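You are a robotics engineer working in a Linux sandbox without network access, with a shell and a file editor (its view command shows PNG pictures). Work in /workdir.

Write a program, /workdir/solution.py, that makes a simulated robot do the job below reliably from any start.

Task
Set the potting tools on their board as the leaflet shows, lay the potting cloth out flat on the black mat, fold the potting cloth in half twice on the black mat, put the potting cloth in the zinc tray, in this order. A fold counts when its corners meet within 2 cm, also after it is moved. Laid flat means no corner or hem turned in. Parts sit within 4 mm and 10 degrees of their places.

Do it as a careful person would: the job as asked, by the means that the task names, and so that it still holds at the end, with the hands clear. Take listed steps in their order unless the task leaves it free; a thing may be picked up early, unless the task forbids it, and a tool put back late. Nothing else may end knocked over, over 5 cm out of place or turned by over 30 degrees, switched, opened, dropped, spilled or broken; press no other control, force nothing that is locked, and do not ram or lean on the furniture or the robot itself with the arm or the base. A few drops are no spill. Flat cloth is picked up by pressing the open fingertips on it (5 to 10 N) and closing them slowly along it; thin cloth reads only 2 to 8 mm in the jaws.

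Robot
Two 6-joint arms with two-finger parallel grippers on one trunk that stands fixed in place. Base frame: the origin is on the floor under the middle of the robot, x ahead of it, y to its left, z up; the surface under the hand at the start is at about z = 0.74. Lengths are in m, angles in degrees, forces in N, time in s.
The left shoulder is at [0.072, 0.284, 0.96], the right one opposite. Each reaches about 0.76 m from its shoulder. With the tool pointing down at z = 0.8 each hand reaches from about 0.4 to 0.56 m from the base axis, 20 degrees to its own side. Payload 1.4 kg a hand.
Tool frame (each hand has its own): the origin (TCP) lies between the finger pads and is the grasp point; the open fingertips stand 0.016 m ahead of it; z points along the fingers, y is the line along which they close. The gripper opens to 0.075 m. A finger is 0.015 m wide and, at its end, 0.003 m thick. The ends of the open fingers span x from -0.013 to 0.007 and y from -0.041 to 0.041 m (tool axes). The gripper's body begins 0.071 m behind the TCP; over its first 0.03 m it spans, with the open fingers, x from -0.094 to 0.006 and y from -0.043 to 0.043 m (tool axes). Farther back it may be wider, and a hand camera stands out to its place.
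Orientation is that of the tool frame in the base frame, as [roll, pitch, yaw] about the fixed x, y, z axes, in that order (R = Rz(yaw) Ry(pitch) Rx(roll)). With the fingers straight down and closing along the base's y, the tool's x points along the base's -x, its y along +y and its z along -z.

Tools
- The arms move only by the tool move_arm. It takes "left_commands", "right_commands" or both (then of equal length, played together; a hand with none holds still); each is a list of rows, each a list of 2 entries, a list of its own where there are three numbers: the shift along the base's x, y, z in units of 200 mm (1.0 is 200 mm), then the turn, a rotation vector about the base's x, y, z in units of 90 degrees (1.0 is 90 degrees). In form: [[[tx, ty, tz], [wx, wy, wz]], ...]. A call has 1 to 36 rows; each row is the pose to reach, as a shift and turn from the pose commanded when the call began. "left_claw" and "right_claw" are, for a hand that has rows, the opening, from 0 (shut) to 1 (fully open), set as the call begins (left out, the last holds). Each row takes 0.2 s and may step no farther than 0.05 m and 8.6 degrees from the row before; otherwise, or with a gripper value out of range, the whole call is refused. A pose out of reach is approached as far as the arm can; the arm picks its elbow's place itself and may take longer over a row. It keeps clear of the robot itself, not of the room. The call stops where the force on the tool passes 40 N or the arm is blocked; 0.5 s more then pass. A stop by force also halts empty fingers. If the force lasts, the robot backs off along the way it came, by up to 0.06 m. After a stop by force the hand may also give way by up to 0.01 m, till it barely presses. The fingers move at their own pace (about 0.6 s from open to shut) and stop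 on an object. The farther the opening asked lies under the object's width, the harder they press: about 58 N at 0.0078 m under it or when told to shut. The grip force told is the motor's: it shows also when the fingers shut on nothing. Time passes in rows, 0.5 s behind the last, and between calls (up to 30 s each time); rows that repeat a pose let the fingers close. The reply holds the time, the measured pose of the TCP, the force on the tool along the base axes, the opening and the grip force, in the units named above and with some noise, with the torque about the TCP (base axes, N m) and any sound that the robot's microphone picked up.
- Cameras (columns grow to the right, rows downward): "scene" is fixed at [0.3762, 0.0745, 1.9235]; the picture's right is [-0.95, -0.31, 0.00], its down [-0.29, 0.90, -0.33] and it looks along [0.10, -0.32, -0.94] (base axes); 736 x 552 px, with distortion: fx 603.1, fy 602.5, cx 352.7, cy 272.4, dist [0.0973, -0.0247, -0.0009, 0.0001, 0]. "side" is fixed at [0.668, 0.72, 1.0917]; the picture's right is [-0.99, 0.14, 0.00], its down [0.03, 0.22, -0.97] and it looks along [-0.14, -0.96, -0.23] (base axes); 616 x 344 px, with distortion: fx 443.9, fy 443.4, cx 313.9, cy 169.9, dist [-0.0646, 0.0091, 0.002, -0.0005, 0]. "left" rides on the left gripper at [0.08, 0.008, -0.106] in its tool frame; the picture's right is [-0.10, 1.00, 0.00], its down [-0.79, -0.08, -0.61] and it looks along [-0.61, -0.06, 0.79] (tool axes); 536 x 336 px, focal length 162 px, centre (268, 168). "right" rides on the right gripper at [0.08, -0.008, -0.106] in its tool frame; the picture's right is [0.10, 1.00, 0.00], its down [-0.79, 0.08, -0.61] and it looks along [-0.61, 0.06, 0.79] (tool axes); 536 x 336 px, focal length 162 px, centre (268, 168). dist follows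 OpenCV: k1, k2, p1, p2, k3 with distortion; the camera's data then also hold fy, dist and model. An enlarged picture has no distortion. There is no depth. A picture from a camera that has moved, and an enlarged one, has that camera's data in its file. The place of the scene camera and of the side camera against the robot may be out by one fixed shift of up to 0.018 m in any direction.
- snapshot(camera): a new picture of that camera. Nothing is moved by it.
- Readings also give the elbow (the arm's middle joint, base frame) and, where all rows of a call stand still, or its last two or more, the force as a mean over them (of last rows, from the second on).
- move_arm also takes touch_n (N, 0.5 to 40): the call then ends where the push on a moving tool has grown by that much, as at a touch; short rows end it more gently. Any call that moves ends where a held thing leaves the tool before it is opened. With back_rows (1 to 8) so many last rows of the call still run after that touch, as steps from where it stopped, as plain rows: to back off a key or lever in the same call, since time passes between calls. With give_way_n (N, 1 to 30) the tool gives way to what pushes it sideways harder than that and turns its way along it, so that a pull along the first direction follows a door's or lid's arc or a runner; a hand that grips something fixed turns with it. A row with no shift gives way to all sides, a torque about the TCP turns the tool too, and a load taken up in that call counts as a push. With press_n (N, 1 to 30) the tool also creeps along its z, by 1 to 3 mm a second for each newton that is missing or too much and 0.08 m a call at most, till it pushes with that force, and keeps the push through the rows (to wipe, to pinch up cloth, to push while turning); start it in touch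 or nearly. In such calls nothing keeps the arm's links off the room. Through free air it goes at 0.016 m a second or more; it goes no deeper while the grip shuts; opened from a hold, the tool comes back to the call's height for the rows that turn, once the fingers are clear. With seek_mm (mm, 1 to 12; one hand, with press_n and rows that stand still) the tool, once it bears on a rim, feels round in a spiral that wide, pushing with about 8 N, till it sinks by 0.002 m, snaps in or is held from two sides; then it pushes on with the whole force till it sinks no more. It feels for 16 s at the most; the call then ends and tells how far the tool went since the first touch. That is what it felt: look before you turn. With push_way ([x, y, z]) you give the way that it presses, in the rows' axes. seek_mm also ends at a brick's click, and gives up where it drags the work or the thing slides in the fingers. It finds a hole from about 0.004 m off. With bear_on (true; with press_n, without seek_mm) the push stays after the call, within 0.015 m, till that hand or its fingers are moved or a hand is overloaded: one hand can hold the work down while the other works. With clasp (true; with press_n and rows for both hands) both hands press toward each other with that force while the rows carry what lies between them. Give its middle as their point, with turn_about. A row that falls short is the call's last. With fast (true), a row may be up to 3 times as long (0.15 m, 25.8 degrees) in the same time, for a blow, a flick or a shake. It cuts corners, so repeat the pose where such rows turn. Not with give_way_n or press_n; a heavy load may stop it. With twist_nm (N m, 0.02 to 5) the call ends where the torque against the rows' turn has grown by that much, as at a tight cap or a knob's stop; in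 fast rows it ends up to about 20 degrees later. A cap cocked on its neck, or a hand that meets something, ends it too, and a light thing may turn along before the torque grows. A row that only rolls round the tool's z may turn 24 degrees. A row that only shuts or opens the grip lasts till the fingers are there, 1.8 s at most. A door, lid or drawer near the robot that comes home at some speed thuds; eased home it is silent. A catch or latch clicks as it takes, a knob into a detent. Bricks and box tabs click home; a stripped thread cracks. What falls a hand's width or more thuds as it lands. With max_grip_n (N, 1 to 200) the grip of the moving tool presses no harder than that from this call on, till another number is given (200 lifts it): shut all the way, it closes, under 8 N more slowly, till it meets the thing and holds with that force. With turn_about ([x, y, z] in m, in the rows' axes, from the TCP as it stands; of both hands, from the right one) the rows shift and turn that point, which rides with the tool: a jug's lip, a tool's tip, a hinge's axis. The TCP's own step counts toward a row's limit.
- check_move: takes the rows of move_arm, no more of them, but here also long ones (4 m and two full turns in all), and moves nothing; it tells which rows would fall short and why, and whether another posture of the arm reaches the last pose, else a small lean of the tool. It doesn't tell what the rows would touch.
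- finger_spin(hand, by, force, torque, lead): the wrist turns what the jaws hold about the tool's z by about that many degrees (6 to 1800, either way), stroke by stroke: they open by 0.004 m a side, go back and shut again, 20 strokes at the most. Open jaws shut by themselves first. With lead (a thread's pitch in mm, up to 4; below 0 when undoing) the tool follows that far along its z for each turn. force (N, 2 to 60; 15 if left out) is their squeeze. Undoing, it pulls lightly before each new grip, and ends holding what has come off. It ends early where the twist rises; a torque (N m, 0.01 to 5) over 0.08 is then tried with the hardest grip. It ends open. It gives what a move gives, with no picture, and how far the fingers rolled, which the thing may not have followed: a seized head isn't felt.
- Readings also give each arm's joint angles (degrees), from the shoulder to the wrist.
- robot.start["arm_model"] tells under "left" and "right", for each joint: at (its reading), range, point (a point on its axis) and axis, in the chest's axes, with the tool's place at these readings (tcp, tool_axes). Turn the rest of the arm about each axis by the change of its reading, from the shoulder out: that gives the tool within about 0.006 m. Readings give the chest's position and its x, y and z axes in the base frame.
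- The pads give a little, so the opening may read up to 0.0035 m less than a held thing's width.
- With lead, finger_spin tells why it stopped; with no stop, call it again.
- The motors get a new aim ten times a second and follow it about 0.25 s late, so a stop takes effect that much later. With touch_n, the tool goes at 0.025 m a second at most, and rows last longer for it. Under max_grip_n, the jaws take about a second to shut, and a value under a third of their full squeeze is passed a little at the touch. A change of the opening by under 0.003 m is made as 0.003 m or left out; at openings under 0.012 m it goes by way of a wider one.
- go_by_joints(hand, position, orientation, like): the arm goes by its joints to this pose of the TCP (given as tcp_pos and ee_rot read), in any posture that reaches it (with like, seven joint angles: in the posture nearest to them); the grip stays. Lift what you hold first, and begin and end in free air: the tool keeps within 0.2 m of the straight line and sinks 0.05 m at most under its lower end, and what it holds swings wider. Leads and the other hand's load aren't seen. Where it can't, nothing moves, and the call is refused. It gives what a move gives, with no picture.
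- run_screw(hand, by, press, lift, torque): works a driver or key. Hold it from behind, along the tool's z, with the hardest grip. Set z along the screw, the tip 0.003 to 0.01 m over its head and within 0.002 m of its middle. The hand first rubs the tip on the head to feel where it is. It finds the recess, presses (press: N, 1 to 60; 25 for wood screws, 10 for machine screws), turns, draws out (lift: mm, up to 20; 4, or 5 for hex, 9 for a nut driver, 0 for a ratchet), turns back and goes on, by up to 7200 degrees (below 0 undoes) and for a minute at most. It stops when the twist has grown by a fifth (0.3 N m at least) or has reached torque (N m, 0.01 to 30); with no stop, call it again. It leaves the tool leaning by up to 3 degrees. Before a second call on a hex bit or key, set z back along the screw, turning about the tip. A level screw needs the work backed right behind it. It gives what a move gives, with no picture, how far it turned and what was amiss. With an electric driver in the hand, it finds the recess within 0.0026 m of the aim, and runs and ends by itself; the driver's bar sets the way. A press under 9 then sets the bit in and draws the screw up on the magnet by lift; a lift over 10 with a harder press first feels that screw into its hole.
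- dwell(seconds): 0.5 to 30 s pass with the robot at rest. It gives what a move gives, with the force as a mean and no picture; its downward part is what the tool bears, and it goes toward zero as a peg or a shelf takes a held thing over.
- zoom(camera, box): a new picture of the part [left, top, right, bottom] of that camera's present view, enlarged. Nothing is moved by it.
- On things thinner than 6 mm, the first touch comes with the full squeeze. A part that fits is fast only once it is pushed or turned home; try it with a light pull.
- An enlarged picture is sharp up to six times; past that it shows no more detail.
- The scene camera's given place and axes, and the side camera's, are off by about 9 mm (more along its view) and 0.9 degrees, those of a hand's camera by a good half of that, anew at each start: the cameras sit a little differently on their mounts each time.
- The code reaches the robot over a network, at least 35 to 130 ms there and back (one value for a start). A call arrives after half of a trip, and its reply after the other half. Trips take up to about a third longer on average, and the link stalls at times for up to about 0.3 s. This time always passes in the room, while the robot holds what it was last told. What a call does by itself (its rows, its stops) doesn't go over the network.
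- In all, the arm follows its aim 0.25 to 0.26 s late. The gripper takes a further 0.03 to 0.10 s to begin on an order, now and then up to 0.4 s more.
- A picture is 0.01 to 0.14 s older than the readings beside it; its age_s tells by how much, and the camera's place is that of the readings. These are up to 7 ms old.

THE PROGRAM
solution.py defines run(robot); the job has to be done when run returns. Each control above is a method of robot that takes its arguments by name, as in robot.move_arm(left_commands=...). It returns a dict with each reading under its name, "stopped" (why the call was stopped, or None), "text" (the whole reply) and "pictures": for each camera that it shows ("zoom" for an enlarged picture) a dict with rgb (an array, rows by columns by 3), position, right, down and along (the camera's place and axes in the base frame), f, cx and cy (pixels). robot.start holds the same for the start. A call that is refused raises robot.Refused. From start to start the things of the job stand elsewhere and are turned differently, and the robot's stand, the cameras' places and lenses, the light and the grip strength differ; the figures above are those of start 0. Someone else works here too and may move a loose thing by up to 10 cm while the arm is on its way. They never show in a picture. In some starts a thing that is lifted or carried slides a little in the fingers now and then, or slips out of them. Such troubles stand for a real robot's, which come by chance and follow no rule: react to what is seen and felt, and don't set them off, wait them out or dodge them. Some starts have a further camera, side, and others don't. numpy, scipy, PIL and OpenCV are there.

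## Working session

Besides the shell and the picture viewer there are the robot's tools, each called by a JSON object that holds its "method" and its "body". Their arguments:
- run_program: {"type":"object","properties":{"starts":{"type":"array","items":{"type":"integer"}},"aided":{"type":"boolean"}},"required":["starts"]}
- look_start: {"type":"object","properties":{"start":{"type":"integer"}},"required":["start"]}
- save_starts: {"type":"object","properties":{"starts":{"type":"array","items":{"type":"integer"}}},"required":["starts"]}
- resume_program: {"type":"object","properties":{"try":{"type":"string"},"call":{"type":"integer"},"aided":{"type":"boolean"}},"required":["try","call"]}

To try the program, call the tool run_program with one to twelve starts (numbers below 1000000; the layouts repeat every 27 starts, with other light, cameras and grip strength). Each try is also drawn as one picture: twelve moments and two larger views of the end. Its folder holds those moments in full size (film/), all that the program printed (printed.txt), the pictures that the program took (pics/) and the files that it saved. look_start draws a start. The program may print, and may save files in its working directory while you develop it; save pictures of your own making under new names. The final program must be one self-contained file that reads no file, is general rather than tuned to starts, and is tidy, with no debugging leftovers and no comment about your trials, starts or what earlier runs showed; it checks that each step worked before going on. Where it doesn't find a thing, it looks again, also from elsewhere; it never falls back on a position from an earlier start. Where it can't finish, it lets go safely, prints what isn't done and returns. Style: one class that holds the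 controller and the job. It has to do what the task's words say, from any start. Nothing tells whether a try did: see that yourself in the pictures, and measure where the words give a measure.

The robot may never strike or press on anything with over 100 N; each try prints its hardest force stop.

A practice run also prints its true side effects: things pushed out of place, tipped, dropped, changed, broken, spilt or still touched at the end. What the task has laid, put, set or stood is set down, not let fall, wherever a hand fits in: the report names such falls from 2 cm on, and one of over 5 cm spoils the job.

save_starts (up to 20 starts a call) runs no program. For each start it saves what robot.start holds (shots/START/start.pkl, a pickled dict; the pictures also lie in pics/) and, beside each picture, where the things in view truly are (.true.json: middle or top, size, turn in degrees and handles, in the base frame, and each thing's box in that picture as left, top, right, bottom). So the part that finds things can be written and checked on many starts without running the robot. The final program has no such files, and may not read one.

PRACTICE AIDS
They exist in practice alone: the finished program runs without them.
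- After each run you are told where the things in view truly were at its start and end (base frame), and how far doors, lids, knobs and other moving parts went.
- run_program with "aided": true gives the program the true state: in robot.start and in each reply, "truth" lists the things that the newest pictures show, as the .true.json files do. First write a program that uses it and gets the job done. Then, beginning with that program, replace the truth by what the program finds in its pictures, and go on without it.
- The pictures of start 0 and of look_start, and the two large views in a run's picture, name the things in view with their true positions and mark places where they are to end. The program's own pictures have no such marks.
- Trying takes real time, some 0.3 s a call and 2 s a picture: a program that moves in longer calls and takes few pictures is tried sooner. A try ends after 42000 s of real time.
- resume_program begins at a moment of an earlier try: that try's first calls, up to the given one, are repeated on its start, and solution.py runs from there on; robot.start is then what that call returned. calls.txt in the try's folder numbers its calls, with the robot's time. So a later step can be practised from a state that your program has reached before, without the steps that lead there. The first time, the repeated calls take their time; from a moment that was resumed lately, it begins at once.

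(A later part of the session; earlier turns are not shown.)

```bash
cd /workdir && sed -n 178,200p src/p_cloth.py && cat src/e_cloth_vision.py
```

```text
                                   + 12 * np.maximum(0.03 - map_value(ground, ground.room, ends[h]), 0))
                k = cost.argmin()
                options.append(NS(cost=float(cost[k]), way=m, side=side, ends={h: ends[h][k] for h in hands}))
        return sorted(options, key=lambda o: o.cost)

    def lay_route(self, end, way, length, drag, ground=MAT_Z):
        """Where a hand goes to trail hanging cloth of this length onto the ground and to end at a place."""
        steps = [(-length - drag - 0.015, length + 0.035), (-length - drag, length - 0.02), (-length + 0.02, length - 0.04),
                 (-0.03, 0.035), (0.015, 0.028), (0.0, 0.005)]
        return [np.r_[end + s * way, ground + z] for s, z in steps]

    def lay_down(self, options, length, grips):
        """Takes the hanging cloth to the first place that the arms can serve and lays it there; gives that place."""
        starts = {h: self.where(h) for h in grips}
        for option, drag in [(o, d) for o in options[:4] for d in (0.07, 0.035, 0.0)] + [(o, 0.0) for o in options[4:12]]:
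            routes = {h: self.lay_route(option.ends[h], option.way, length, drag) for h in grips}
            if any(distance_to(solid(pose(p=PLATFORM[0]), PLATFORM[1] + [0, 0, 1]), r[0]) < 0.025 for r in routes.values()):
                continue
            axes = {h: [turn([0, 0, heading(-option.way) - grips[h].inward]) @ grips[h].pose[:3, :3]] * len(routes[h]) for h in grips}
            plans, cost = self.plan_routes(starts, routes, axes)
            if cost < 50:
                log('   lay', 'way %.0f' % np.degrees(heading(option.way)), 'cost %.2f %.1f' % (option.cost, cost), 'drag', drag, 'len %.2f' % length, list(option.ends.values()))  # DEV
                self.follow(plans, 0.03, free=False)


# ---------------------------------------------------------------- seeing the cloth

CLOTH_SIDE = 0.376
STRIPE_PERIOD, STRIPE_WIDTH = 0.0463, 0.003
STRIPE_INSETS = np.arange(-0.006, 0.0101, 0.002)
PLAN_STEP, SPOT_STEP = 0.001, 0.006
PINCH_GAP, FOLD_GAP, STROKE_GAP, HEM_INSET = 0.045, 0.05, 0.02, 0.014
STRIP_INSETS = (HEM_INSET, 0.0, 0.026, 0.0)
FLAT_FLAW, STROKE_LAG, HEAP_SHARE = 0.007, 0.004, 0.22
# What a pinch is worth at so much from a corner. It leaves a lasting crease, which curls a corner that is too near.
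CORNER_WORTH = ((0.03, 0.044, 0.052, 0.06, 0.11), (-2.0, 0.0, 1.0, 0.8, 0.0))
HALF_SIDE, RIDGE, EASY_REACH = CLOTH_SIDE / 2, 0.024, 0.52
TOW_GAP, TOW_HEIGHT = 0.036, 0.035
# How the fingertips lay down cloth that hangs from a crease: how far from their last place and how high they are, how far the fingers
# are tilted toward the trailing cloth, and how the crease slants. Four layers fan out as they hang; a long, slanted drag gathers them.
FIRST_FOLD = ((0.24, 0.202, 0, 0), (0.22, 0.182, 0, 0), (0.14, 0.152, 0, 0), (0.105, 0.131, 0, 0), (0.065, 0.096, 0, 0),
              (0.02, 0.037, 0.8, 0), (0.0, 0.0095, 0.8, 0))
SECOND_FOLD = ((0.325, 0.208, 0.95, 0.24), (0.32, 0.188, 0.95, 0.24), (0.12, 0.141, 0.95, 0.24), (0.07, 0.094, 0.95, 0.17),
               (0.02, 0.035, 0.73, 0), (0.0, 0.01, 0.73, 0))


def across(v):
    """The level vector a quarter turn to the left."""
    v = np.asarray(v, float)
    return np.stack([-v[..., 1], v[..., 0]], -1)


def map_value(ground, layer, points):
    i = np.clip(np.round((np.asarray(points)[..., :2] - ground.origin) / 0.01).astype(int), 0, len(layer) - 1)
    return layer[i[..., 0], i[..., 1]]


def plan_points(middle, half):
    ticks = np.arange(-half, half, PLAN_STEP)
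    return np.stack(np.meshgrid(middle[0] + ticks, middle[1] + ticks), -1)


def plan_sample(view, layer, points):
    return sample(layer, (np.asarray(points)[..., :2] - view.origin) / PLAN_STEP)


def cloth_view(origin, tones, unknown, near=None):
    """The cloth in a plan of colour tones: its mask, its outline (anticlockwise, every 2 mm) and its stripes."""
    smooth = cv2.GaussianBlur(tones, (0, 0), 1.0)
    warm = (smooth[..., 0] - smooth[..., 1] > 0.17) & (smooth[..., 0] > 0.035) & (smooth[..., 0] < 0.6) & (smooth[..., 2] > 3.45) & ~unknown
    warm = cv2.morphologyEx(warm.astype(np.uint8), cv2.MORPH_OPEN, np.ones((5, 5), np.uint8))
    contours = cv2.findContours(cv2.morphologyEx(warm, cv2.MORPH_CLOSE, np.ones((3, 3), np.uint8)), cv2.RETR_EXTERNAL,
                                cv2.CHAIN_APPROX_NONE)[0]
    contours = [c for c in contours if cv2.contourArea(c) > 0.002 / PLAN_STEP ** 2]
    if not contours:
        return None
    contour = max(contours, key=lambda c: cv2.contourArea(c) if near is None
                  else cv2.pointPolygonTest(c, ((near - origin) / PLAN_STEP).tolist(), True))
    mask = cv2.fillPoly(np.zeros_like(warm), [contour], 1).astype(np.float32)
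    line = ndimage.gaussian_filter1d(contour[:, 0].astype(float), 1.5, axis=0, mode="wrap")
    line = line if cv2.contourArea(contour, True) > 0 else line[::-1]
    run = np.r_[0, np.cumsum(np.linalg.norm(np.diff(line, axis=0, append=line[:1]), axis=1))]
    outline = np.stack([np.interp(np.arange(0, run[-1], 2.0), run[:-1], c, period=run[-1]) for c in line.T], 1)
    view = NS(origin=np.asarray(origin), mask=mask, red=smooth[..., 0].copy(), bright=smooth[..., 2].copy(),
              outline=origin + outline * PLAN_STEP, share=float(mask.sum()) * (PLAN_STEP / CLOTH_SIDE) ** 2,
              middle=origin + np.argwhere(mask).mean(0)[::-1] * PLAN_STEP,
              depth=cv2.distanceTransform(mask.astype(np.uint8), cv2.DIST_L2, 5) * PLAN_STEP,
              unknown=cv2.dilate(unknown.astype(np.float32), np.ones((9, 9), np.uint8)))
    view.corners = outline_corners(view)
    return view


def stripe_match(view, grid, along, inward, phases):
    """How well the stripes in grids (n x along x inward) fit those by a hem, with the cross stripes at the best of these phases."""
    def stripes(ticks, firsts):
        return np.exp(-0.5 * (((ticks - firsts[:, None] + STRIPE_PERIOD / 2) % STRIPE_PERIOD - STRIPE_PERIOD / 2) / STRIPE_WIDTH) ** 2)

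    models = (stripes(along, phases)[:, None, :, None] + stripes(inward, STRIPE_INSETS)[:, None]).reshape(-1, len(along) * len(inward)).T
    grid = grid.reshape(-1, len(models), 2)
    inside, red = plan_sample(view, view.depth, grid) > 0.002, np.minimum(plan_sample(view, view.red, grid), 0.25)
    count = inside.sum(1, keepdims=True) + 1e-9
    red = (red - (red * inside).sum(1, keepdims=True) / count) * inside
    spread = inside @ models ** 2 - (inside @ models) ** 2 / count
    scores = red @ models / np.sqrt((red ** 2).sum(1, keepdims=True) * np.maximum(spread, 0) + 1e-9)
    return scores.max(1) * (inside.mean(1) > 0.6)


def outline_corners(view):
    """The points of the outline that stick out, each rated as a corner of the cloth's own (0 to 1)."""
    P = view.outline
    ahead, behind = (np.roll(P, -s * 15, 0) - np.roll(P, -s * 2, 0) for s in (1, -1))
    opening = np.arctan2((across(ahead) * behind).sum(1), (ahead * behind).sum(1)) % (2 * math.pi)
    chord = np.linalg.norm(np.roll(P, -10, 0) - np.roll(P, 10, 0), axis=1) + (opening > 2.5)
    corners, ticks = [], np.arange(0.003, 0.059, 0.002)
    for i in np.flatnonzero((chord == ndimage.minimum_filter1d(chord, 17, mode="wrap")) & (opening < 2.4)):
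        lines, bend = [], 0.0
        for s in (1, -1):
            arc = P[(i + s * np.arange(3, 20)) % len(P)]
            _, spread, axes = np.linalg.svd(arc - arc.mean(0))
            lines.append((arc.mean(0), axes[0] * np.sign(axes[0] @ (arc[-1] - arc[0]))))
            bend = max(bend, spread[1] / math.sqrt(len(arc)))
        (a, u), (b, v) = lines
        angle = math.atan2(across(u) @ v, u @ v) % (2 * math.pi)
        tip = a + u * (across(v) @ (b - a)) / (across(v) @ u) if 0.5 < angle < 2.5 else P[i]
        blunt = float(np.linalg.norm(P - tip, axis=1).min())
        tip = tip if blunt < 0.008 else P[i]
        stripes = stripe_match(view, tip + ticks[:, None, None] * u + ticks[:, None] * v, ticks, ticks, STRIPE_INSETS)[0]
        own = (np.clip((stripes - 0.35) / 0.35, 0, 1) * np.clip(1.5 - abs(angle - math.pi / 2) / 0.4, 0, 1)
               * np.clip(1.6 - blunt / 0.006, 0, 1) * np.clip(1.6 - bend / 0.002, 0.2, 1))
        if not plan_sample(view, view.unknown, P[None, i:i + 1])[0, 0]:
            pointed = np.clip((0.108 - norm(P[i - 30] - P[(i + 30) % len(P)])) / 0.024, 0, 1)
            corners.append(NS(tip=tip, own=float(own), pointed=float(pointed)))
    return corners


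def edge_spots(view):
    """Places for a pinch, every 6 mm along the outline: how much the edge there looks like a hem, and how near a corner may be."""
    P = view.outline
    smooth = ndimage.uniform_filter1d(P, 15, axis=0, mode="wrap")[::3]
    chords = (np.roll(P, -13, 0) - np.roll(P, 13, 0))[::3]
    along = chords / np.linalg.norm(chords, axis=1, keepdims=True)
    ticks, phases, match = np.arange(-0.03, 0.031, 0.002), np.arange(0, STRIPE_PERIOD, 0.002), 0.0
    for depths in (np.arange(0.003, 0.036, 0.002), np.arange(0.003, 0.059, 0.002)):
        grid = smooth[:, None, None] + ticks[:, None, None] * along[:, None, None] + depths[:, None] * across(along)[:, None, None]
        match = match + stripe_match(view, grid, ticks, depths, phases) / 2
    hem = np.clip((match - 0.5) / 0.25, 0, 1) * np.clip((np.linalg.norm(chords, axis=1) - 0.046) / 0.004, 0, 1)
    points = smooth + across(along) * (HEM_INSET + 0.008 * (1.2 - hem))[:, None]
    footing = plan_sample(view, view.depth, points[:, None] + np.array([-0.5, 0.5])[:, None] * PINCH_GAP * along[:, None]).min(1)
    seen = plan_sample(view, view.unknown, smooth[None])[0] == 0
    by_corners = np.array([max(c.own, 0.5 * c.pointed) * np.interp(np.linalg.norm(points - c.tip, axis=1), *CORNER_WORTH) for c in view.corners] + [0 * hem])
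    worth = hem + by_corners.max(0) + by_corners.min(0) - 100 * np.maximum(0.009 - footing, 0) - 3 * ~seen
    return NS(edge=smooth, points=points, along=along, hem=hem * seen, worth=worth)


def hold_worth(spots):
    """For each two spots, what it is worth to hold both. Most if they lie on opposite hems, and a third hem runs close by between them."""
    first, count, span = np.arange(len(spots.hem))[:, None], len(spots.hem), spots.points - spots.points[:, None]
    length, steps, flaws = np.linalg.norm(span, axis=2) + 1e-9, (first.T - first) % count, np.cumsum(np.tile(1 - spots.hem, 2))
    facing = spots.hem[:, None] * np.interp((across(spots.along)[:, None] * span).sum(2) / length, [-0.2, 0.0, 0.7, 0.93, 0.985], [0, 0.3, 0.4, 0.7, 1])
    run = SPOT_STEP * steps
    close_by = np.interp(SPOT_STEP * (flaws[first + steps] - flaws[first]), [0.1, 0.3], [1, 0]) * np.interp(run - length, [0.12, 0.26], [1, 0])
    full_width = np.interp(length, [0.28, 0.3, 0.325, 0.37, 0.41], [-0.25, 0.1, 1, 1, 0])
    return (1.5 * facing * facing.T * full_width * (1 + np.maximum(close_by, close_by.T))
            + np.interp(length, [0.1, 0.11, 0.17, 0.3, 0.38, 0.43], [-50, -0.3, 0.3, 0.75, 0.75, -0.5]))


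def hem_corners(view):
    """Where the lines along the four sides of a roughly oblong outline meet, anticlockwise."""
    P = view.outline
    corners = cv2.boxPoints(cv2.minAreaRect((P * 1000).astype(np.float32))) / 1000.0
    corners = corners[np.argsort([heading(c - view.middle) for c in corners])]
    for scale in (0.02, 0.012, 0.007, 0.004, 0.003):
        lines = []
        for a, b in zip(corners, np.roll(corners, -1, 0)):
            u = unit(b - a)
            along, inward = (P - a) @ u, (P - a) @ across(u)
            weight = (np.abs(along - norm(b - a) / 2) < norm(b - a) / 2 - 0.008) / (1 + (inward / scale) ** 2) + 1e-9
            slope, offset = np.polyfit(along, inward, 1, w=weight)
            lines.append((a + offset * across(u), u + slope * across(u)))
        corners = np.array([a + u * (across(v) @ (b - a)) / (across(v) @ u) for (a, u), (b, v) in zip(lines[-1:] + lines, lines)])
    return corners


def squareness(view):
    """The corners of an outspread cloth, how much is missing at each, and how much each side and diagonal is short."""
    corners = hem_corners(view)
    for corner in view.corners:
        k = np.linalg.norm(corners - corner.tip, axis=1).argmin()
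        if corner.own > 0.5 and norm(corners[k] - corner.tip) < 0.02:
            corners[k] = corner.tip
    sides = np.roll(corners, -1, 0) - corners
    tree = cKDTree(view.outline)
    marks = corners[:, None] + np.linspace(0.1, 0.9, 25)[:, None] * sides[:, None]
    notches = (tree.query(marks)[0] * (plan_sample(view, view.mask, marks) < 0.5)).max(1)
    found = NS(corners=corners, middle=corners.mean(0), missing=tree.query(corners)[0], notches=notches,
               short=CLOTH_SIDE - np.linalg.norm(sides, axis=1),
               slack=CLOTH_SIDE * math.sqrt(2) - np.linalg.norm(np.roll(corners, 2, 0) - corners, axis=1))
    found.flaw = max(found.missing.max(), notches.max(), np.abs(found.short).max(), 0.7 * found.slack.max(), 0.25 * (0.995 - view.share))
    return found


def inset_point(view, point, inward, inset):
    """The place this far inside the cloth's edge, on the line through a point near that edge."""
    line = point + np.outer(np.arange(-0.03, 0.03, 0.0005), inward)
    return line[(plan_sample(view, view.mask, line[None])[0] > 0.5).argmax()] + inset * inward


def oblong(view, closed):
    """The folded cloth's corners, anticlockwise from the edge that about faces a direction; its sides; and how far it is from a rectangle."""
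    corners = hem_corners(view)
    corners = np.roll(corners, -int(np.argmax([across(unit(a - b)) @ closed for a, b in zip(corners, np.roll(corners, -1, 0))])), 0)
    sides = np.roll(corners, -1, 0) - corners
    marks = corners[:, None] + np.linspace(0.08, 0.92, 25)[:, None] * sides[:, None]
    skew = abs(norm(corners[0] - corners[2]) - norm(corners[1] - corners[3]))
    return NS(corners=corners, middle=corners.mean(0), sides=np.linalg.norm(sides, axis=1), facing=across(unit(sides[2] - sides[0])),
              ragged=cKDTree(view.outline).query(marks)[0].max(1), skew=skew)


def towed(corners, point, by):
    """Where a flat thing with these corners goes when it is drawn at a point, and how far it turns."""
    swing, spread = 0.0, 0.28 * ((corners - corners.mean(0)) ** 2).sum(1).mean()
    for _ in range(5):
        arm = point - corners.mean(0)
        step = across(arm) @ by / 5 / (spread + arm @ arm)
        corners, point, swing = point + by / 5 + (corners - point) @ turn(step * UP)[:2, :2].T, point + by / 5, swing + step
    return corners, swing
```

```bash
cd /workdir && cat ch.py && cat src/q_fold.py src/r_job.py
```

```text
import numpy as np,cv2
from PIL import Image
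a=.0235;g=9.81
PAR=[(k,mu) for k in(.2,.45,.9) for mu in(.5,1.)]
K=np.array([p[0] for p in PAR])[:,None]*g*a;MU=np.array([p[1] for p in PAR])[:,None]
class Chain:
    def __init__(s,apex=2,z=.37,rest=.96):
        s.apex=apex;i=np.arange(17);X=np.stack([np.sign(apex-i)*.002*np.minimum(abs(apex-i),1),z-a*abs(i-apex)],1);s.X=np.tile(X,(len(PAR),1,1));s.V=0*s.X
        s.rest=np.zeros((len(PAR),15));s.th=None;s.th=s.angles()[0];s.rest[:,apex-1]=rest*np.sign(s.th[0,apex-1]);s.p=s.X[:,apex].copy();s.shots=[]
    def angles(s):
        E=np.diff(s.X,axis=1);h=np.arctan2(E[...,1],E[...,0]);t=np.diff(h,axis=1)
        ref=0 if s.th is None else s.th;return ref+(t-ref+np.pi)%(2*np.pi)-np.pi,E
    def step(s,dt,held):
        s.th,E=s.angles();s.rest=np.clip(s.rest,s.th-2.18,s.th+2.18);M=K*(s.th-s.rest)+30*K*np.sign(s.th)*np.maximum(abs(s.th)-3.05,0)
        L=np.linalg.norm(E,axis=2,keepdims=True);U=E/L;N=np.stack([-U[...,1],U[...,0]],-1)
        Mp=np.pad(M,((0,0),(1,1)));f=N*((Mp[:,1:]-Mp[:,:-1])[...,None]/L)-U*(3e5*(L-a)+200*(np.diff(s.V,axis=1)*U).sum(2,keepdims=True))
        F=np.zeros_like(s.X);F[:,1:]+=f;F[:,:-1]-=f;F[...,1]-=g;s.V+=dt*(F-6*s.V)
        pen=np.maximum(-(s.X[...,1]/dt+s.V[...,1]),0);s.V[...,1]+=pen;s.V[...,0]-=np.clip(s.V[...,0],-MU*pen,MU*pen)
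        if held is not None: s.V[:,held]=(s.p-s.X[:,held])/dt
        s.X+=dt*s.V
    def go(s,dx,z=None,v=.12,node=None):
        node=s.apex if node is None else node;p0=s.X[:,node].copy();p1=p0+[dx,0]
        if z is not None: p1[:,1]=z
        n=int(np.linalg.norm(p1-p0,axis=1).max()/v/1e-3)+1
        for i in range(n): s.p=p0+(p1-p0)*(i+1)/n;s.step(1e-3,node)
    def wait(s,t,held=True):
        for i in range(int(t/1e-3)): s.step(1e-3,s.apex if held else None)
    def shot(s): s.shots.append(s.X.copy())
    def res(s): return ' '.join('%3d%s%s'%((x[:,0].max()-x[:,0].min())*1e3,'F' if x[0,0]<x[:,0].max()-.003 else ' ','T' if x[-1,0]>x[:,0].min()+.003 else ' ') for x in s.X)

    # ------------------------------------------------------------ folding

    def footprint_costs(self, ground, middles, u, half):
        """How unfit the mat is for a rectangle of cloth at these middles, with its first half size along u."""
        shape = box_grid((0, 0), half, 0.02)[:, :2] @ np.array([u, across(u)])
        return map_value(ground, ground.cost, np.asarray(middles)[..., None, :] + shape).mean(-1)

    def crease_grips(self, view, corners, sides, insets):
        """The ways for two hands to pinch a crease that runs from the middle of one of these sides to the opposite one."""
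        halves, grips = (corners + np.roll(corners, -1, 0)) / 2, []
        for k in sides:
            u = unit(halves[k] - halves[k - 2])
            left, right = inset_point(view, halves[k], -u, insets[k]), inset_point(view, halves[k - 2], u, insets[k - 2])
            poses, cost = self.pinch_pair({"left": left, "right": right}, dict.fromkeys(HANDS, heading(across(u))), FOLD_GAP)
            grips.append(NS(u=u, middle=(left + right) / 2, reach=norm(left - right) / 2, poses=poses, cost=cost))
        return [grip for grip in grips if grip.cost < 50]

    def fold_places(self, grips, run, sequel):
        """Where cloth that hangs from its crease may be laid after such a run, best first; sequel(way) rates the way that the crease comes to face."""
        ground, middles, places = self.ground_costs(), box_grid(self.mat[:2, 3], (0.14, 0.14), 0.014)[:, :2], []
        for grip, side in itertools.product(grips, (1, -1)):
            way, width = side * across(grip.u), grip.reach + HEM_INSET + 0.01
            cost = (grip.cost + sequel(way) + 8 * self.footprint_costs(ground, middles, grip.u, (width, HALF_SIDE / 2 + 0.015))
                    + 0.15 * self.footprint_costs(ground, middles - way * (run - 0.1), grip.u, (width, 0.02)) + np.linalg.norm(middles - grip.middle, axis=1))
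            for h in HANDS:
                end = middles + SIDE[h] * grip.u * grip.reach + way * (HALF_SIDE / 2 - RIDGE)
                last, first = (np.linalg.norm(p - SHOULDER[h][:2], axis=1) for p in (end, end - way * (run - 0.02)))
                cost = cost + (8 * np.maximum(last - 0.5, 0) + 8 * np.maximum(first - 0.6, 0) + 8 * np.maximum(0.26 - np.minimum(last, first), 0)
                               + 15 * np.maximum(0.06 - map_value(ground, ground.room, end), 0))
            places += [NS(cost=float(cost[k]), grip=grip, way=way, middle=middles[k]) for k in np.argsort(cost)[[0, 8, 30, 80]]]
        return sorted(places, key=lambda place: place.cost)

    def plan_folds(self, grips, route, sequel, closed=(0, 0)):
        """Ways to lift the cloth by its crease and lay it down along a route, with its closed edge the higher one; best first."""
        found, (backs, heights, tilts, slants) = [], np.array([(0, HALF_SIDE + 0.032, 0, 0), *route]).T
        for place in self.fold_places(grips, backs[1], sequel):
            grip = place.grip
            middles = np.c_[place.middle + np.outer(HALF_SIDE / 2 - RIDGE - backs, place.way), MAT_Z + heights]
            middles[0, :2] = grip.middle
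            arms = grip.reach * np.c_[np.outer(np.cos(slants), grip.u), np.sin(slants) * np.sign(grip.u @ closed)]
            turns = [turn(tilt * lift_to(across(place.way), 0.0)) for tilt in tilts]
            place.plans, effort = self.plan_routes(grip.poses, {h: middles + SIDE[h] * arms for h in HANDS},
                                                   {h: [R @ grip.poses[h][:3, :3] for R in turns] for h in HANDS}, creased=True)
            place.parts = (grip.cost, place.cost, effort)  # DEV
            place.cost += 0.2 * effort
            found += [place] if effort < 50 else []
            if len(found) == 6:
                break
        return sorted(found, key=lambda place: place.cost)

    def to_tray(self):
        return unit(self.tray[:2, 3] - self.mat[:2, 3])

    def first_folds(self, view):
        return self.plan_folds(self.crease_grips(view, squareness(view).corners, range(4), [HEM_INSET] * 4), FIRST_FOLD, lambda way: -0.2 * way @ self.to_tray())

    def second_folds(self, view, strip):
        return self.plan_folds(self.crease_grips(view, strip.corners, (0, 2), STRIP_INSETS), SECOND_FOLD,
                               lambda way: 0.5 * way[0] - 0.3 * unit(way + strip.facing) @ self.to_tray(), strip.facing)

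    def strip_places(self, strip):
        """The strip's present place and the best place on the mat for its second fold, each with its cost."""
        ground, middles = self.ground_costs(), np.vstack([strip.middle, box_grid(self.mat[:2, 3], (0.14, 0.14), 0.014)[:, :2]])
        reach, places = np.max([np.linalg.norm(middles - SHOULDER[h][:2], axis=1) for h in HANDS], 0), []
        for swing in np.radians(np.roll(np.arange(-120, 121, 10), -12)):
            facing = direction(heading(strip.facing) + swing)
            cost = (6 * self.footprint_costs(ground, middles, facing, (HALF_SIDE / 2 + 0.01, HALF_SIDE + 0.01)) + 0.25 * abs(swing)
                    + 2 * np.linalg.norm(middles - strip.middle, axis=1) - 0.3 * facing @ self.to_tray() + 1.5 * facing[0] ** 2
                    + 5 * np.maximum(reach - 0.46, 0))
            for k in [0] * (not places) + list(np.argsort(cost)[[0, 5, 15]]):
                span = ((HALF_SIDE - sum(STRIP_INSETS)) / 2 - 0.004 * bool(places)) * facing
                grip = min(self.pinch_pair({"left": middles[k] + s * span, "right": middles[k] - s * span}, dict.fromkeys(HANDS, heading(across(facing))), FOLD_GAP)[1] for s in (1, -1))
                places.append(NS(cost=cost[k] + grip, middle=middles[k], swing=swing, grip=grip))
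        return places[0], min(places[1:], key=lambda place: place.cost)

    def steer_strip(self, strip, place):
        """Draws the strip by the corner, and in the way, that bring it nearest to a place."""
        ground, options, length = self.ground_costs(), [], across(strip.facing)
        for corner, angle, run in itertools.product(strip.corners, np.radians(range(0, 101, 20)), (0.025, 0.05, 0.09, 0.13)):
            out, aside = (u * np.sign(u @ (corner - strip.middle)) for u in (length, strip.facing))
            point, by = corner - 0.028 * (out + aside), run * (math.cos(angle) * out + math.sin(angle) * aside)
            corners, swing = towed(strip.corners, point, by)
            lying = self.footprint_costs(ground, corners.mean(0), direction(heading(length) + swing), (HALF_SIDE, HALF_SIDE / 2))
            cramped = max(0.03 - map_value(ground, ground.room, point + by), 0) + 0.01 * map_value(ground, ground.cost, np.array([point, point + by])).sum()
            options.append((0.3 * abs(place.swing - swing) + norm(place.middle - corners.mean(0)) + 0.15 * lying + 3 * cramped + 0.1 * run, point, by, swing))
        return any(self.draw_cloth(*option[1:]) for option in sorted(options, key=lambda o: o[0])[:25])

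    def arrange_strip(self, closed):
        """Turns and straightens the strip until both hands can take it across its middle; gives the view and the strip, or None."""
        for attempt in range(14):
            view = self.cloth_in_sight()
            strip = view and oblong(view, closed)
            if not strip or not 0.4 < view.share < 0.56:
                return None
            closed, short, (here, best) = strip.facing, CLOTH_SIDE - strip.sides[[0, 2]], self.strip_places(strip)
            flaw = max(*short, *strip.ragged[[0, 2]], 0.7 * strip.skew)
            dev_strip(self, view, strip, flaw, here, best)  # DEV
            if attempt == 13 and flaw < 0.02:
                return view, strip
            if flaw < 0.035 and (here.grip > best.grip + 1.2 or here.cost > best.cost + 0.5 + 0.15 * attempt):
                self.steer_strip(strip, best)
            elif flaw > 0.008 + 0.0004 * attempt:
                k = 2 * int(short.argmax())
                ends = sorted(((k, k + 1), (k + 1, k)), key=lambda e: (strip.corners[e[0]] - strip.corners[e[1]]) @ (strip.middle - best.middle))
                any(self.draw_cloth(strip.corners[i] + 0.04 * unit(strip.middle - strip.corners[i]) + 0.01 * unit(strip.corners[3 - i] - strip.corners[i]),
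                                    (0.015 + flaw) * unit(strip.corners[i] - strip.corners[other])) for i, other in ends)
            else:
                return view, strip
        return None

    def fold(self, view, places, thinnest):
        """Pinches the crease with both hands, lifts the cloth and lays it at the first passable place; gives that place, or None."""
        for place in places:
            poses = place.grip.poses
            for hand, T in poses.items():
                if norm(self.where(hand) - shifted(T, 0.06 * UP)) > 0.1:
                    self.travel(hand, shifted(T, 0.06 * UP), FOLD_GAP, still=2)
            if self.passable({h: [T, *place.plans[h]] for h, T in poses.items()}):
                break
        else:
            return None
        dev_place(self, place)  # DEV
        shifts = {h: self.cloth_shift(h, view, apply(T, FINGERTIP)[:2]) for h, T in poses.items()}
        if any(shift is None for shift in shifts.values()):
            return None
        held = self.pinch({h: shifted(T, lift_to(shifts[h], 0.0)) for h, T in poses.items()}, FOLD_GAP, 0.012, 0.003)
        dev_ridge(self, view, place, shifts)  # DEV
        if not held or not all(thinnest < self.gap(h) < 0.009 for h in HANDS):
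            self.let_go(HANDS, FOLD_GAP)
            return None
        held = not self.follow(place.plans, 0.03, free=False) and all(map(self.holds_cloth, HANDS))
        dev_laid(self)  # DEV
        self.release_crease(HANDS)
        return place if held else None

    def release_crease(self, hands):
        """Opens a little and draws the fingers back off the crease."""
        if max(self.tip(h)[2] for h in hands) > MAT_Z + 0.03:
            return self.put_down()
        self.work_jaws(hands, 0.016)
        back = {h: shifted(self.where(h), 0.004 * UP - 0.035 * self.where(h)[:3, 2]) for h in hands}
        return self.follow({h: [T, shifted(T, 0.05 * UP)] for h, T in back.items()}, 0.02, still=0)

    def fold_once(self):
        """Lays the cloth out flat and folds it in half; gives the way that the crease faces, or None."""
        for _ in range(4):
            view = self.lay_flat()
            if view is None:
                break
            dev_stage(self, 'flat')  # DEV
            place = self.fold(view, self.first_folds(view), 0.001)
            if place:
                return place.way
        return None

    def fold_again(self, closed):
        """Folds the strip, whose crease faces this way, in half; gives the ways that both creases face, or None."""
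        dev_stage(self, 'fold1', closed)  # DEV
        for _ in range(3):
            view, strip = self.arrange_strip(closed) or (None, None)
            if strip is None:
                break
            dev_stage(self, 'strip', strip.facing)  # DEV
            closed, place = strip.facing, self.fold(view, self.second_folds(view, strip), 0.00295)
            if place:
                return closed, place.way
        return None

    # ------------------------------------------------------------ taking the folded cloth to the tray

    def aim_packet(self, creases):
        """Turns the folded cloth until its closed corner points at the tray; gives its view and outline, or None if it is not folded."""
        for attempt in range(5):
            view = self.cloth_in_sight()
            if view is None or not 0.19 < view.share < 0.32:
                return None
            packet = oblong(view, creases[1])
            packet.creases = across(packet.facing) * np.sign(across(packet.facing) @ creases[0]), packet.facing
            swing = wrap(heading(self.tray[:2, 3] - packet.middle) - heading(sum(packet.creases)))
            dev_packet(self, view, packet, swing)  # DEV
            if abs(swing) < 0.3 or attempt == 4:
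                break
            swing = next((s for s in np.clip(swing, -1.4, 1.4) * np.array([1, 0.6, 0.3]) if self.draw_cloth(packet.middle, np.zeros(2), s, 0.06)), 0.0)
            creases = [direction(heading(way) + swing) for way in packet.creases]
        return view, packet

    def plan_tow(self, point, along, by):
        """How one hand takes the folded cloth by its crease at a point and tows it, low, over the rim into the tray."""
        route = [*lift_to([point + 0.04 * unit(by), point + by - 0.03 * unit(by)], MAT_Z + TOW_HEIGHT), lift_to(point + by, TRAY_Z + 0.009)]
        best = NS(cost=math.inf)
        for hand in HANDS:
            poses, costs = self.pinch_options(hand, point, along, TOW_GAP, 0.0, height=MAT_Z + 0.007)
            for half in np.split(np.arange(len(poses)), 2):
                k = half[costs[half].argmin()]
                if costs[k] < min(best.cost, 50):
                    plans, cost = self.plan_routes({hand: poses[k]}, {hand: route}, creased=True)
                    if cost < 50 and costs[k] + 0.2 * cost < best.cost:
                        best = NS(cost=costs[k] + 0.2 * cost, hand=hand, pose=poses[k], plans=plans)
        return best

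    def tow(self, view, packet, aside, wary):
        """Takes the folded cloth this far from its closed corner and tows it into the tray; tells whether it was held."""
        k = int((packet.corners[1] - packet.corners[0]) @ packet.creases[0] > 0)
        apex, along, back = packet.corners[k], packet.corners[1 - k] - packet.corners[k], packet.corners[3 - k] - packet.corners[k]
        point = apex + unit(back) * max(norm(back) - HALF_SIDE + RIDGE - 0.008, 0.003) + aside * unit(along)
        by = self.tray[:2, 3] - packet.middle
        plan = self.plan_tow(point, heading(across(along)), by + 0.015 * unit(by))
        log('   tow', plan.cost, plan.cost < 50 and plan.hand, 'size', packet.sides)  # DEV
        if plan.cost >= 50:
            return False
        hand = plan.hand
        self.travel(hand, shifted(plan.pose, 0.06 * UP), TOW_GAP, still=2)
        shift = self.cloth_shift(hand, view, point)
        if shift is None and wary:
            return False
        T = plan.pose if shift is None else shifted(plan.pose, lift_to(shift / 2, 0.0))
        for goal, step in ((shifted(T, 0.035 * UP), 0.02), (T, 0.012)):
            self.follow({hand: [goal]}, step)
            self.settle(hand, goal, 0.002, 2)
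        self.work_jaws([hand], 0, 2, max_grip_n=25)
        log('   tow grip', self.gap(hand))  # DEV
        if not self.holds_cloth(hand):
            self.let_go([hand], TOW_GAP)
            return False
        self.follow(plan.plans, 0.025, free=False)
        dev_laid(self)  # DEV
        self.release_crease([hand])
        return True

    def settle_in_tray(self):
        """Slides the folded cloth off the tray's rim, square into its middle; gives the view of it once it lies inside, or None."""
        for attempt in range(4):
            self.park()
            self.track_furniture(self.picture("scene"))
            view = self.look_at_cloth("scene", self.tray[:2, 3], 0.3)
            if view is None:
                break
            margin = (TRAY_HALF - np.abs(apply(inverse(self.tray), lift_to(view.outline, TRAY_Z))[:, :2])).min()
            dev_tray(self, view, margin)  # DEV
            if margin > (0.026, 0.016, 0.008, 0.004)[attempt]:
                return view
            packet = oblong(view, self.tray[:2, 0])
            if attempt == 3 or norm(packet.middle - self.tray[:2, 3]) > 0.11:
                break
            swing = 0.8 * wrap(heading(self.tray[:, 0]) - heading(packet.facing))
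            self.draw_cloth(packet.middle, self.tray[:2, 3] - packet.middle, swing, 0.06, TRAY_Z + 0.002)
        return None

    def stow_cloth(self, creases):
        """Brings the folded cloth, whose creases face these ways, into the tray; tells whether it lies there and is still folded."""
        dev_stage(self, 'fold2', creases)  # DEV
        for attempt, aside in enumerate((0.03, 0.03, 0.045, 0.06, 0.03)):
            view, packet = self.aim_packet(creases) or (None, None)
            if packet is None:
                break
            creases, view = packet.creases, self.tow(view, packet, aside, attempt < 1) and self.settle_in_tray()
            if view:
                return 0.19 < view.share < 0.32
        return False

    # ------------------------------------------------------------ the job

    def take_bearings(self):
        """Finds mat, board and tray and measures the arms against them; tells whether it found them."""
        self.park()
        if not any(self.survey() for _ in range(3)):
            return False
        self.calibrate()
        self.review()
        return True

    def fill_board(self):
        self.clear_board()
        return self.set_tools()

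    def put_cloth_away(self):
        """Lays the cloth out, folds it twice and puts it in the tray; it begins anew where a step has not worked."""
        self.clear_tray()
        dev_stage(self, 'items')  # DEV
        for _ in range(4):
            closed = self.fold_once()
            creases = None if closed is None else self.fold_again(closed)
            if creases is not None and self.stow_cloth(creases):
                return True
        return False

    def perform(self):
        """Takes the steps in their order until one fails; gives those that are not done."""
        steps = {"finding mat, board and tray": self.take_bearings, "setting the tools on their board": self.fill_board,
                 "laying out and folding the cloth and putting it in the tray": self.put_cloth_away}
        undone = list(itertools.dropwhile(lambda name: steps[name](), steps))
        if self.homes and not self.return_furniture():
            undone.append("putting board and tray back in their places")
        self.park()
        return undone
```

```bash
cd /workdir && cat > ch2.py <<'EOF'
from ch import *
class Hand(Chain):
    """fingertip position tip=(x,z), tilt>0: fingertips point forward"""
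    def __init__(s,apex=2,z=.37):
        super().__init__(apex,z+a);s.tip=np.array([0,z]);s.tilt=0.;s.gap=.003
    def nodes(s):
        d=np.array([np.sin(s.tilt),-np.cos(s.tilt)]);n=np.array([np.cos(s.tilt),np.sin(s.tilt)])
        if s.gap<=.0031: return [s.apex-1,s.apex,s.apex+1],np.array([s.tip+n*.0015,s.tip-d*np.sqrt(a*a-.0015**2),s.tip-n*.0015])
        return [s.apex-1,s.apex+1],np.array([s.tip+n*s.gap/2,s.tip-n*s.gap/2])
    def mv(s,dx,z=None,tilt=None,gap=None,v=.12,t=0):
        p0=np.r_[s.tip,s.tilt,s.gap];p1=p0.copy();p1[0]+=dx
        for k,w in((1,z),(2,tilt),(3,gap)):
            if w is not None:p1[k]=w
        n=int(max(np.linalg.norm((p1-p0)[:2])/v,t)/1e-3)+1
        for i in range(n):
            p=p0+(p1-p0)*(i+1)/n;s.tip,s.tilt,s.gap=p[:2],p[2],p[3];h,s.p=s.nodes();s.step(1e-3,h)
def draw(chains,fn='tmp/m.png',w=.2,h=.08,sc=1300):
    rows=[]
    for c in chains:
        for X in c.shots:
            row=[]
            for x in X:
                im=np.full((int(h*sc),int(w*sc),3),255,np.uint8);x0=c.shots[0][0,c.apex,0]-.11
                P=np.c_[(x[:,0]-x0)*sc,(h-.004-x[:,1])*sc].astype(np.int32);cv2.polylines(im,[P],False,(0,0,0),1,cv2.LINE_AA)
                for p in P:cv2.circle(im,tuple(map(int,p)),2,(255,0,0),-1)
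                im[-1]=im[:,-1]=128;row.append(im)
            rows.append(np.hstack(row))
    Image.fromarray(np.vstack(rows)).save(fn)
EOF
cat > t88.py <<'EOF'
from ch2 import *
import copy
def base(apex,h,over):
    L=(15-apex)*a;c=Hand(apex,L+.02);c.mv(0,t=.3);c.mv(.09,L-.035);c.mv(L-.035-.008+over,h);return c
out=[]
for over,h,back,tilt in [(.03,.04,.025,0),(.03,.04,.012,0),(.03,.04,.012,.4)]:
    c=base(2,h,over);c.mv(0,tilt=tilt,t=.5);c.shot();c.mv(-back,.0005,v=.06);c.shot();c.mv(.02,gap=.045,v=.05);c.mv(.04,v=.05);c.wait(.5,False);c.shot()
    print(over,h,back,tilt,c.res());out.append(c)
draw(out)
EOF
time python t88.py
```

```text
0.03 0.04 0.025 0 328   329   327   328   331   328  
0.03 0.04 0.012 0 327   376   327   376   327   376  
0.03 0.04 0.012 0.4 167   211F  193   214F  236   211F 
real	0m1.999s
user	0m2.062s
sys	0m0.020s
```

View /workdir/tmp/m.png

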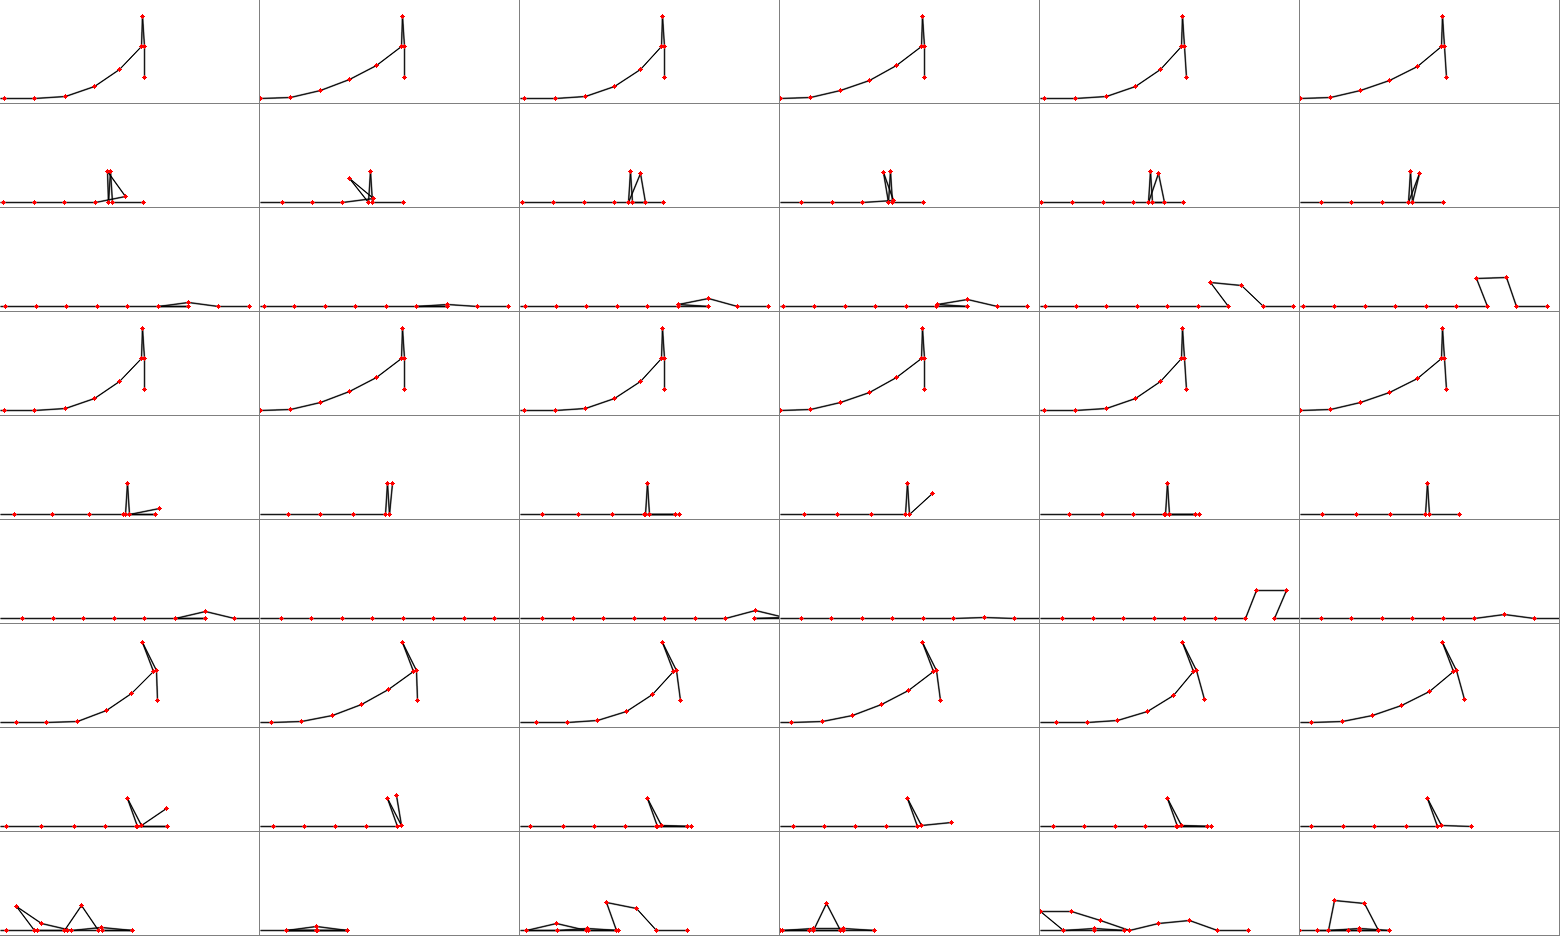

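```bash
cd /workdir && cat > t88.py <<'EOF'
from ch2 import *
import copy,itertools
def base(apex,h,over=.03):
    L=(15-apex)*a;c=Hand(apex,L+.02);c.mv(0,t=.3);c.mv(.09,L-.035);c.mv(L-.035-.008+over,h);return c
B={}
def run(apex,path,dz,drag=.05):
    h=round(path[0][1]+dz,4)
    if (apex,h) not in B:B[apex,h]=base(apex,h)
    c=copy.deepcopy(B[apex,h]);c.shot()
    for (x0,_),(x,z) in zip(path,path[1:]): c.mv(x-x0,max(z+dz,.0005),v=.06)
    c.mv(0,.0005,v=.03);c.shot();c.mv(.02,gap=.045,v=.05);c.mv(drag-.02,v=.05);c.wait(.3,False);c.shot();return c
P={'A':[(0,.034),(-.012,.016),(-.012,.008)],
   'B':[(0,.034),(-.012,.014),(0,.006)],
   'C':[(0,.034),(-.018,.014),(0,.008)],
   'D':[(0,.04),(-.025,.014),(.005,.008)],
   'E':[(0,.04),(-.035,.012),(.01,.01)],
   'F':[(0,.034),(0,.018),(-.015,.014),(.005,.008)],
   'G':[(0,.04),(-.005,.012),(.005,.006)],
   }
if __name__=='__main__':
  for k,p in P.items():
    for dz in(-.008,-.004,0,.004,.008):
        print(k,'%3d'%(dz*1e3),run(2,p,dz).res(),'|',run(1,p,dz).res() if dz==0 else '')
EOF
time python t88.py
```

```text
A  -8 375   376   375   376   375   376   | 
A  -4 375   376   375   376   375   376   | 
A   0 375   376   375   376   374   376   | 375   376   375   376   375   376  
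A   4 375   376   374   376   374   376   | 
A   8 327   376   327   376   325F  351F  | 
B  -8 375   376   375   376   375   376   | 
B  -4 375   376   375   352F  374   351F  | 
B   0 352F  352F  351F  352F  350F  351F  | 375   376   375   376   375   376  
B   4 352F  352F  351F  352F  350F  351F  | 
B   8 352F  352F  350F  352F  349F  351F  | 
C  -8 375   376   375   376   375   376   | 
C  -4 375   376   375   376   375   376   | 
C   0 352F  352F  375   352F  375   351F  | 375   376   375   376   375   376  
C   4 352F  352F  350F  352F  349F  351F  | 
C   8 352F  352F  350F  352F  349F  351F  | 
D  -8 328   329   327   328   344   328   | 
D  -4 328   376   327   376   343   376   | 
D   0 328   352F  327   352F  343   351F  | 328   376   326   376   347F  376  
D   4 304F  352F  326F  352F  325F  351F  | 
D   8 352F  352F  350F  352F  349F  351F  | 
E  -8 328   329   327   328   343   328   | 
E  -4 328   329   327   328   343   328   | 
E   0 328   329   327   328   343   328   | 328   329   326   327   347F  346F 
E   4 328   352F  327   352F  343   351F  | 
E   8 352F  352F  350F  352F  349F  351F  | 
F  -8 375   376   374   376   374   376   | 
F  -4 375   376   375   376   374   376   | 
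F   0 375   352F  375   352F  375   351F  | 375   376   375   376   375   376  
F   4 375   352F  375   352F  375   351F  | 
F   8 352F  352F  350F  352F  349F  351F  | 
G  -8 375   376   374   352F  374   351F  | 
G  -4 352F  352F  351F  352F  349F  351F  | 
G   0 352F  352F  351F  352F  350F  351F  | 375   376   375   376   375   376  
G   4 352F  352F  351F  352F  350F  351F  | 
G   8 352F  352F  350F  352F  349F  351F  | 
real	0m13.252s
user	0m13.303s
sys	0m0.016s
```

```bash
cd /workdir && cat > t89.py <<'EOF'
from t88 import *
for apex,hs in((2,(.02,.024,.03,.036,.044,.055)),(3,(.036,.044,.055,.065))):
 for h in hs:
  for back in(.004,.008,.012,.016,.022):
    c=run(apex,[(0,h),(-back,.0005)],0)
    d=copy.deepcopy(B[apex,round(h,4)]);d.mv(-back*(1-.012/h),.012,v=.06);d.wait(.8,False)
    print(apex,'h%2d b%2d'%(h*1e3,back*1e3),c.res(),'| rel',d.res())
EOF
time python t89.py
```

```text
2 h20 b 4 352F  352F  350F  352F  349F  351F  | rel 335F  338F  375   343F  375   366  
2 h20 b 8 375   376   375   376   374   376   | rel 305F  305F  323   325   368   329  
2 h20 b12 375   376   374   376   374   376   | rel 281   293   281   288   280   280  
2 h20 b16 375   376   374   376   374   376   | rel 264   274   264   273   264   270  
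2 h20 b22 375   376   374   376   374   376   | rel 258F  258F  258F  249   234F  257  
2 h24 b 4 375   376   374   376   374   376   | rel 262   265   263   266   264   262  
2 h24 b 8 375   376   374   376   374   376   | rel 258F  258F  258F  258F  257   258F 
2 h24 b12 375   376   374   376   374   376   | rel 258F  258F  331   254   375   316F 
2 h24 b16 375   376   375   376   375   376   | rel 328   259F  368   265   375   329F 
2 h24 b22 375   329   375   328   375   328   | rel 329   262F  375   299F  348F  314F 
2 h30 b 4 375   376   374   376   374   376   | rel 258F  258F  241   258F  260   263  
2 h30 b 8 375   376   374   376   374   376   | rel 258F  258F  258F  258F  250   255  
2 h30 b12 375   376   374   376   374   376   | rel 305F  270F  375   282F  258F  306F 
2 h30 b16 375   376   375   376   374   376   | rel 304F  249F  375   265F  375   299F 
2 h30 b22 328   329   327   328   332   328   | rel 303   262   315   275F  339   293F 
2 h36 b 4 375   376   375   376   375   376   | rel 281   306   299   306   279   280  
2 h36 b 8 375   376   374   376   374   376   | rel 282   282   281   279   260   281  
2 h36 b12 375   376   374   376   374   376   | rel 230   252   234   251   239F  284F 
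2 h36 b16 327   376   327   376   331   376   | rel 187   247F  200F  229F  222F  246F 
2 h36 b22 328   329   327   328   337   328   | rel 190F  197F  231F  211F  298F  235F 
2 h44 b 4 375   376   374   376   374   376   | rel 258   242   235F  255   255   281  
2 h44 b 8 375   376   374   376   374   376   | rel 217F  233F  224F  219   246F  294F 
2 h44 b12 327   376   327   376   327   376   | rel 190F  217F  211F  231F  229F  249F 
2 h44 b16 328   329   327   328   326   328   | rel 244   211   211F  211F  211   231F 
2 h44 b22 328   329   327   328   327   328   | rel 282   211F  265   211F  211   211F 
2 h55 b 4 375   376   375   376   374   376   | rel 248   272   234   267   234   289F 
2 h55 b 8 327   376   327   376   327   376   | rel 234   236   230   217   217   241F 
2 h55 b12 328   329   327   328   326   328   | rel 235   225   203   200F  214   235F 
2 h55 b16 327   329   327   328   327   328   | rel 251F  212   258F  199   282F  211F 
2 h55 b22 327   328   327   328   330   328   | rel 274F  211F  298F  211F  281   211F 
3 h36 b 4 352F  352F  352F  352F  350F  351F  | rel 305F  299F  325F  324F  324F  326F 
3 h36 b 8 352F  352F  352F  352F  350F  351F  | rel 305F  313F  326F  314F  326F  324F 
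3 h36 b12 352F  352F  352F  352F  350F  351F  | rel 305F  309F  301F  318F  300F  320F 
3 h36 b16 304F  352F  303F  352F  325F  351F  | rel 290F  306F  297F  308F  299F  318F 
3 h36 b22 305F  305F  304F  304F  313F  304F  | rel 282F  290   277F  285   301F  322F 
3 h44 b 4 352F  352F  352F  352F  350F  351F  | rel 322F  321F  323F  321F  321F  322F 
3 h44 b 8 352F  352F  351F  352F  350F  351F  | rel 298F  296F  319F  325F  322F  321F 
3 h44 b12 304F  352F  303F  352F  326   351F  | rel 263   299F  304F  307F  317F  320F 
3 h44 b16 305F  305F  327   304F  327   304F  | rel 277F  273   296F  285F  306F  293F 
3 h44 b22 304F  305F  327   305F  327   304F  | rel 282   280F  267   282F  264   301F 
3 h55 b 4 327   328   327   328   327   328   | rel 282F  298F  303F  290F  325   326F 
3 h55 b 8 280   328   280   328   281   328   | rel 288   294F  286F  295F  295   275  
3 h55 b12 280   281   280   281   281   281   | rel 281   306   265   289F  263   286  
3 h55 b16 280   281   280   281   300F  299F  | rel 258F  256F  258F  263   300F  321  
3 h55 b22 280   281   280   294F  331   298F  | rel 258F  294   258F  326   321F  320  
3 h65 b 4 305F  352F  304F  352F  314F  351F  | rel 268   284   282   286   317F  311F 
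3 h65 b 8 304F  305F  304F  304F  327   304F  | rel 258F  257   258F  280F  264   313F 
3 h65 b12 304F  305F  303F  305F  326   304F  | rel 258F  267   267F  264   281   312F 
3 h65 b16 304F  305F  327   305F  326   304F  | rel 272F  268   258F  263   281   268  
3 h65 b22 304F  305F  327   304F  327   304F  | rel 281F  288F  281   268   281   313F 
real	0m17.096s
user	0m17.180s
sys	0m0.016s
```

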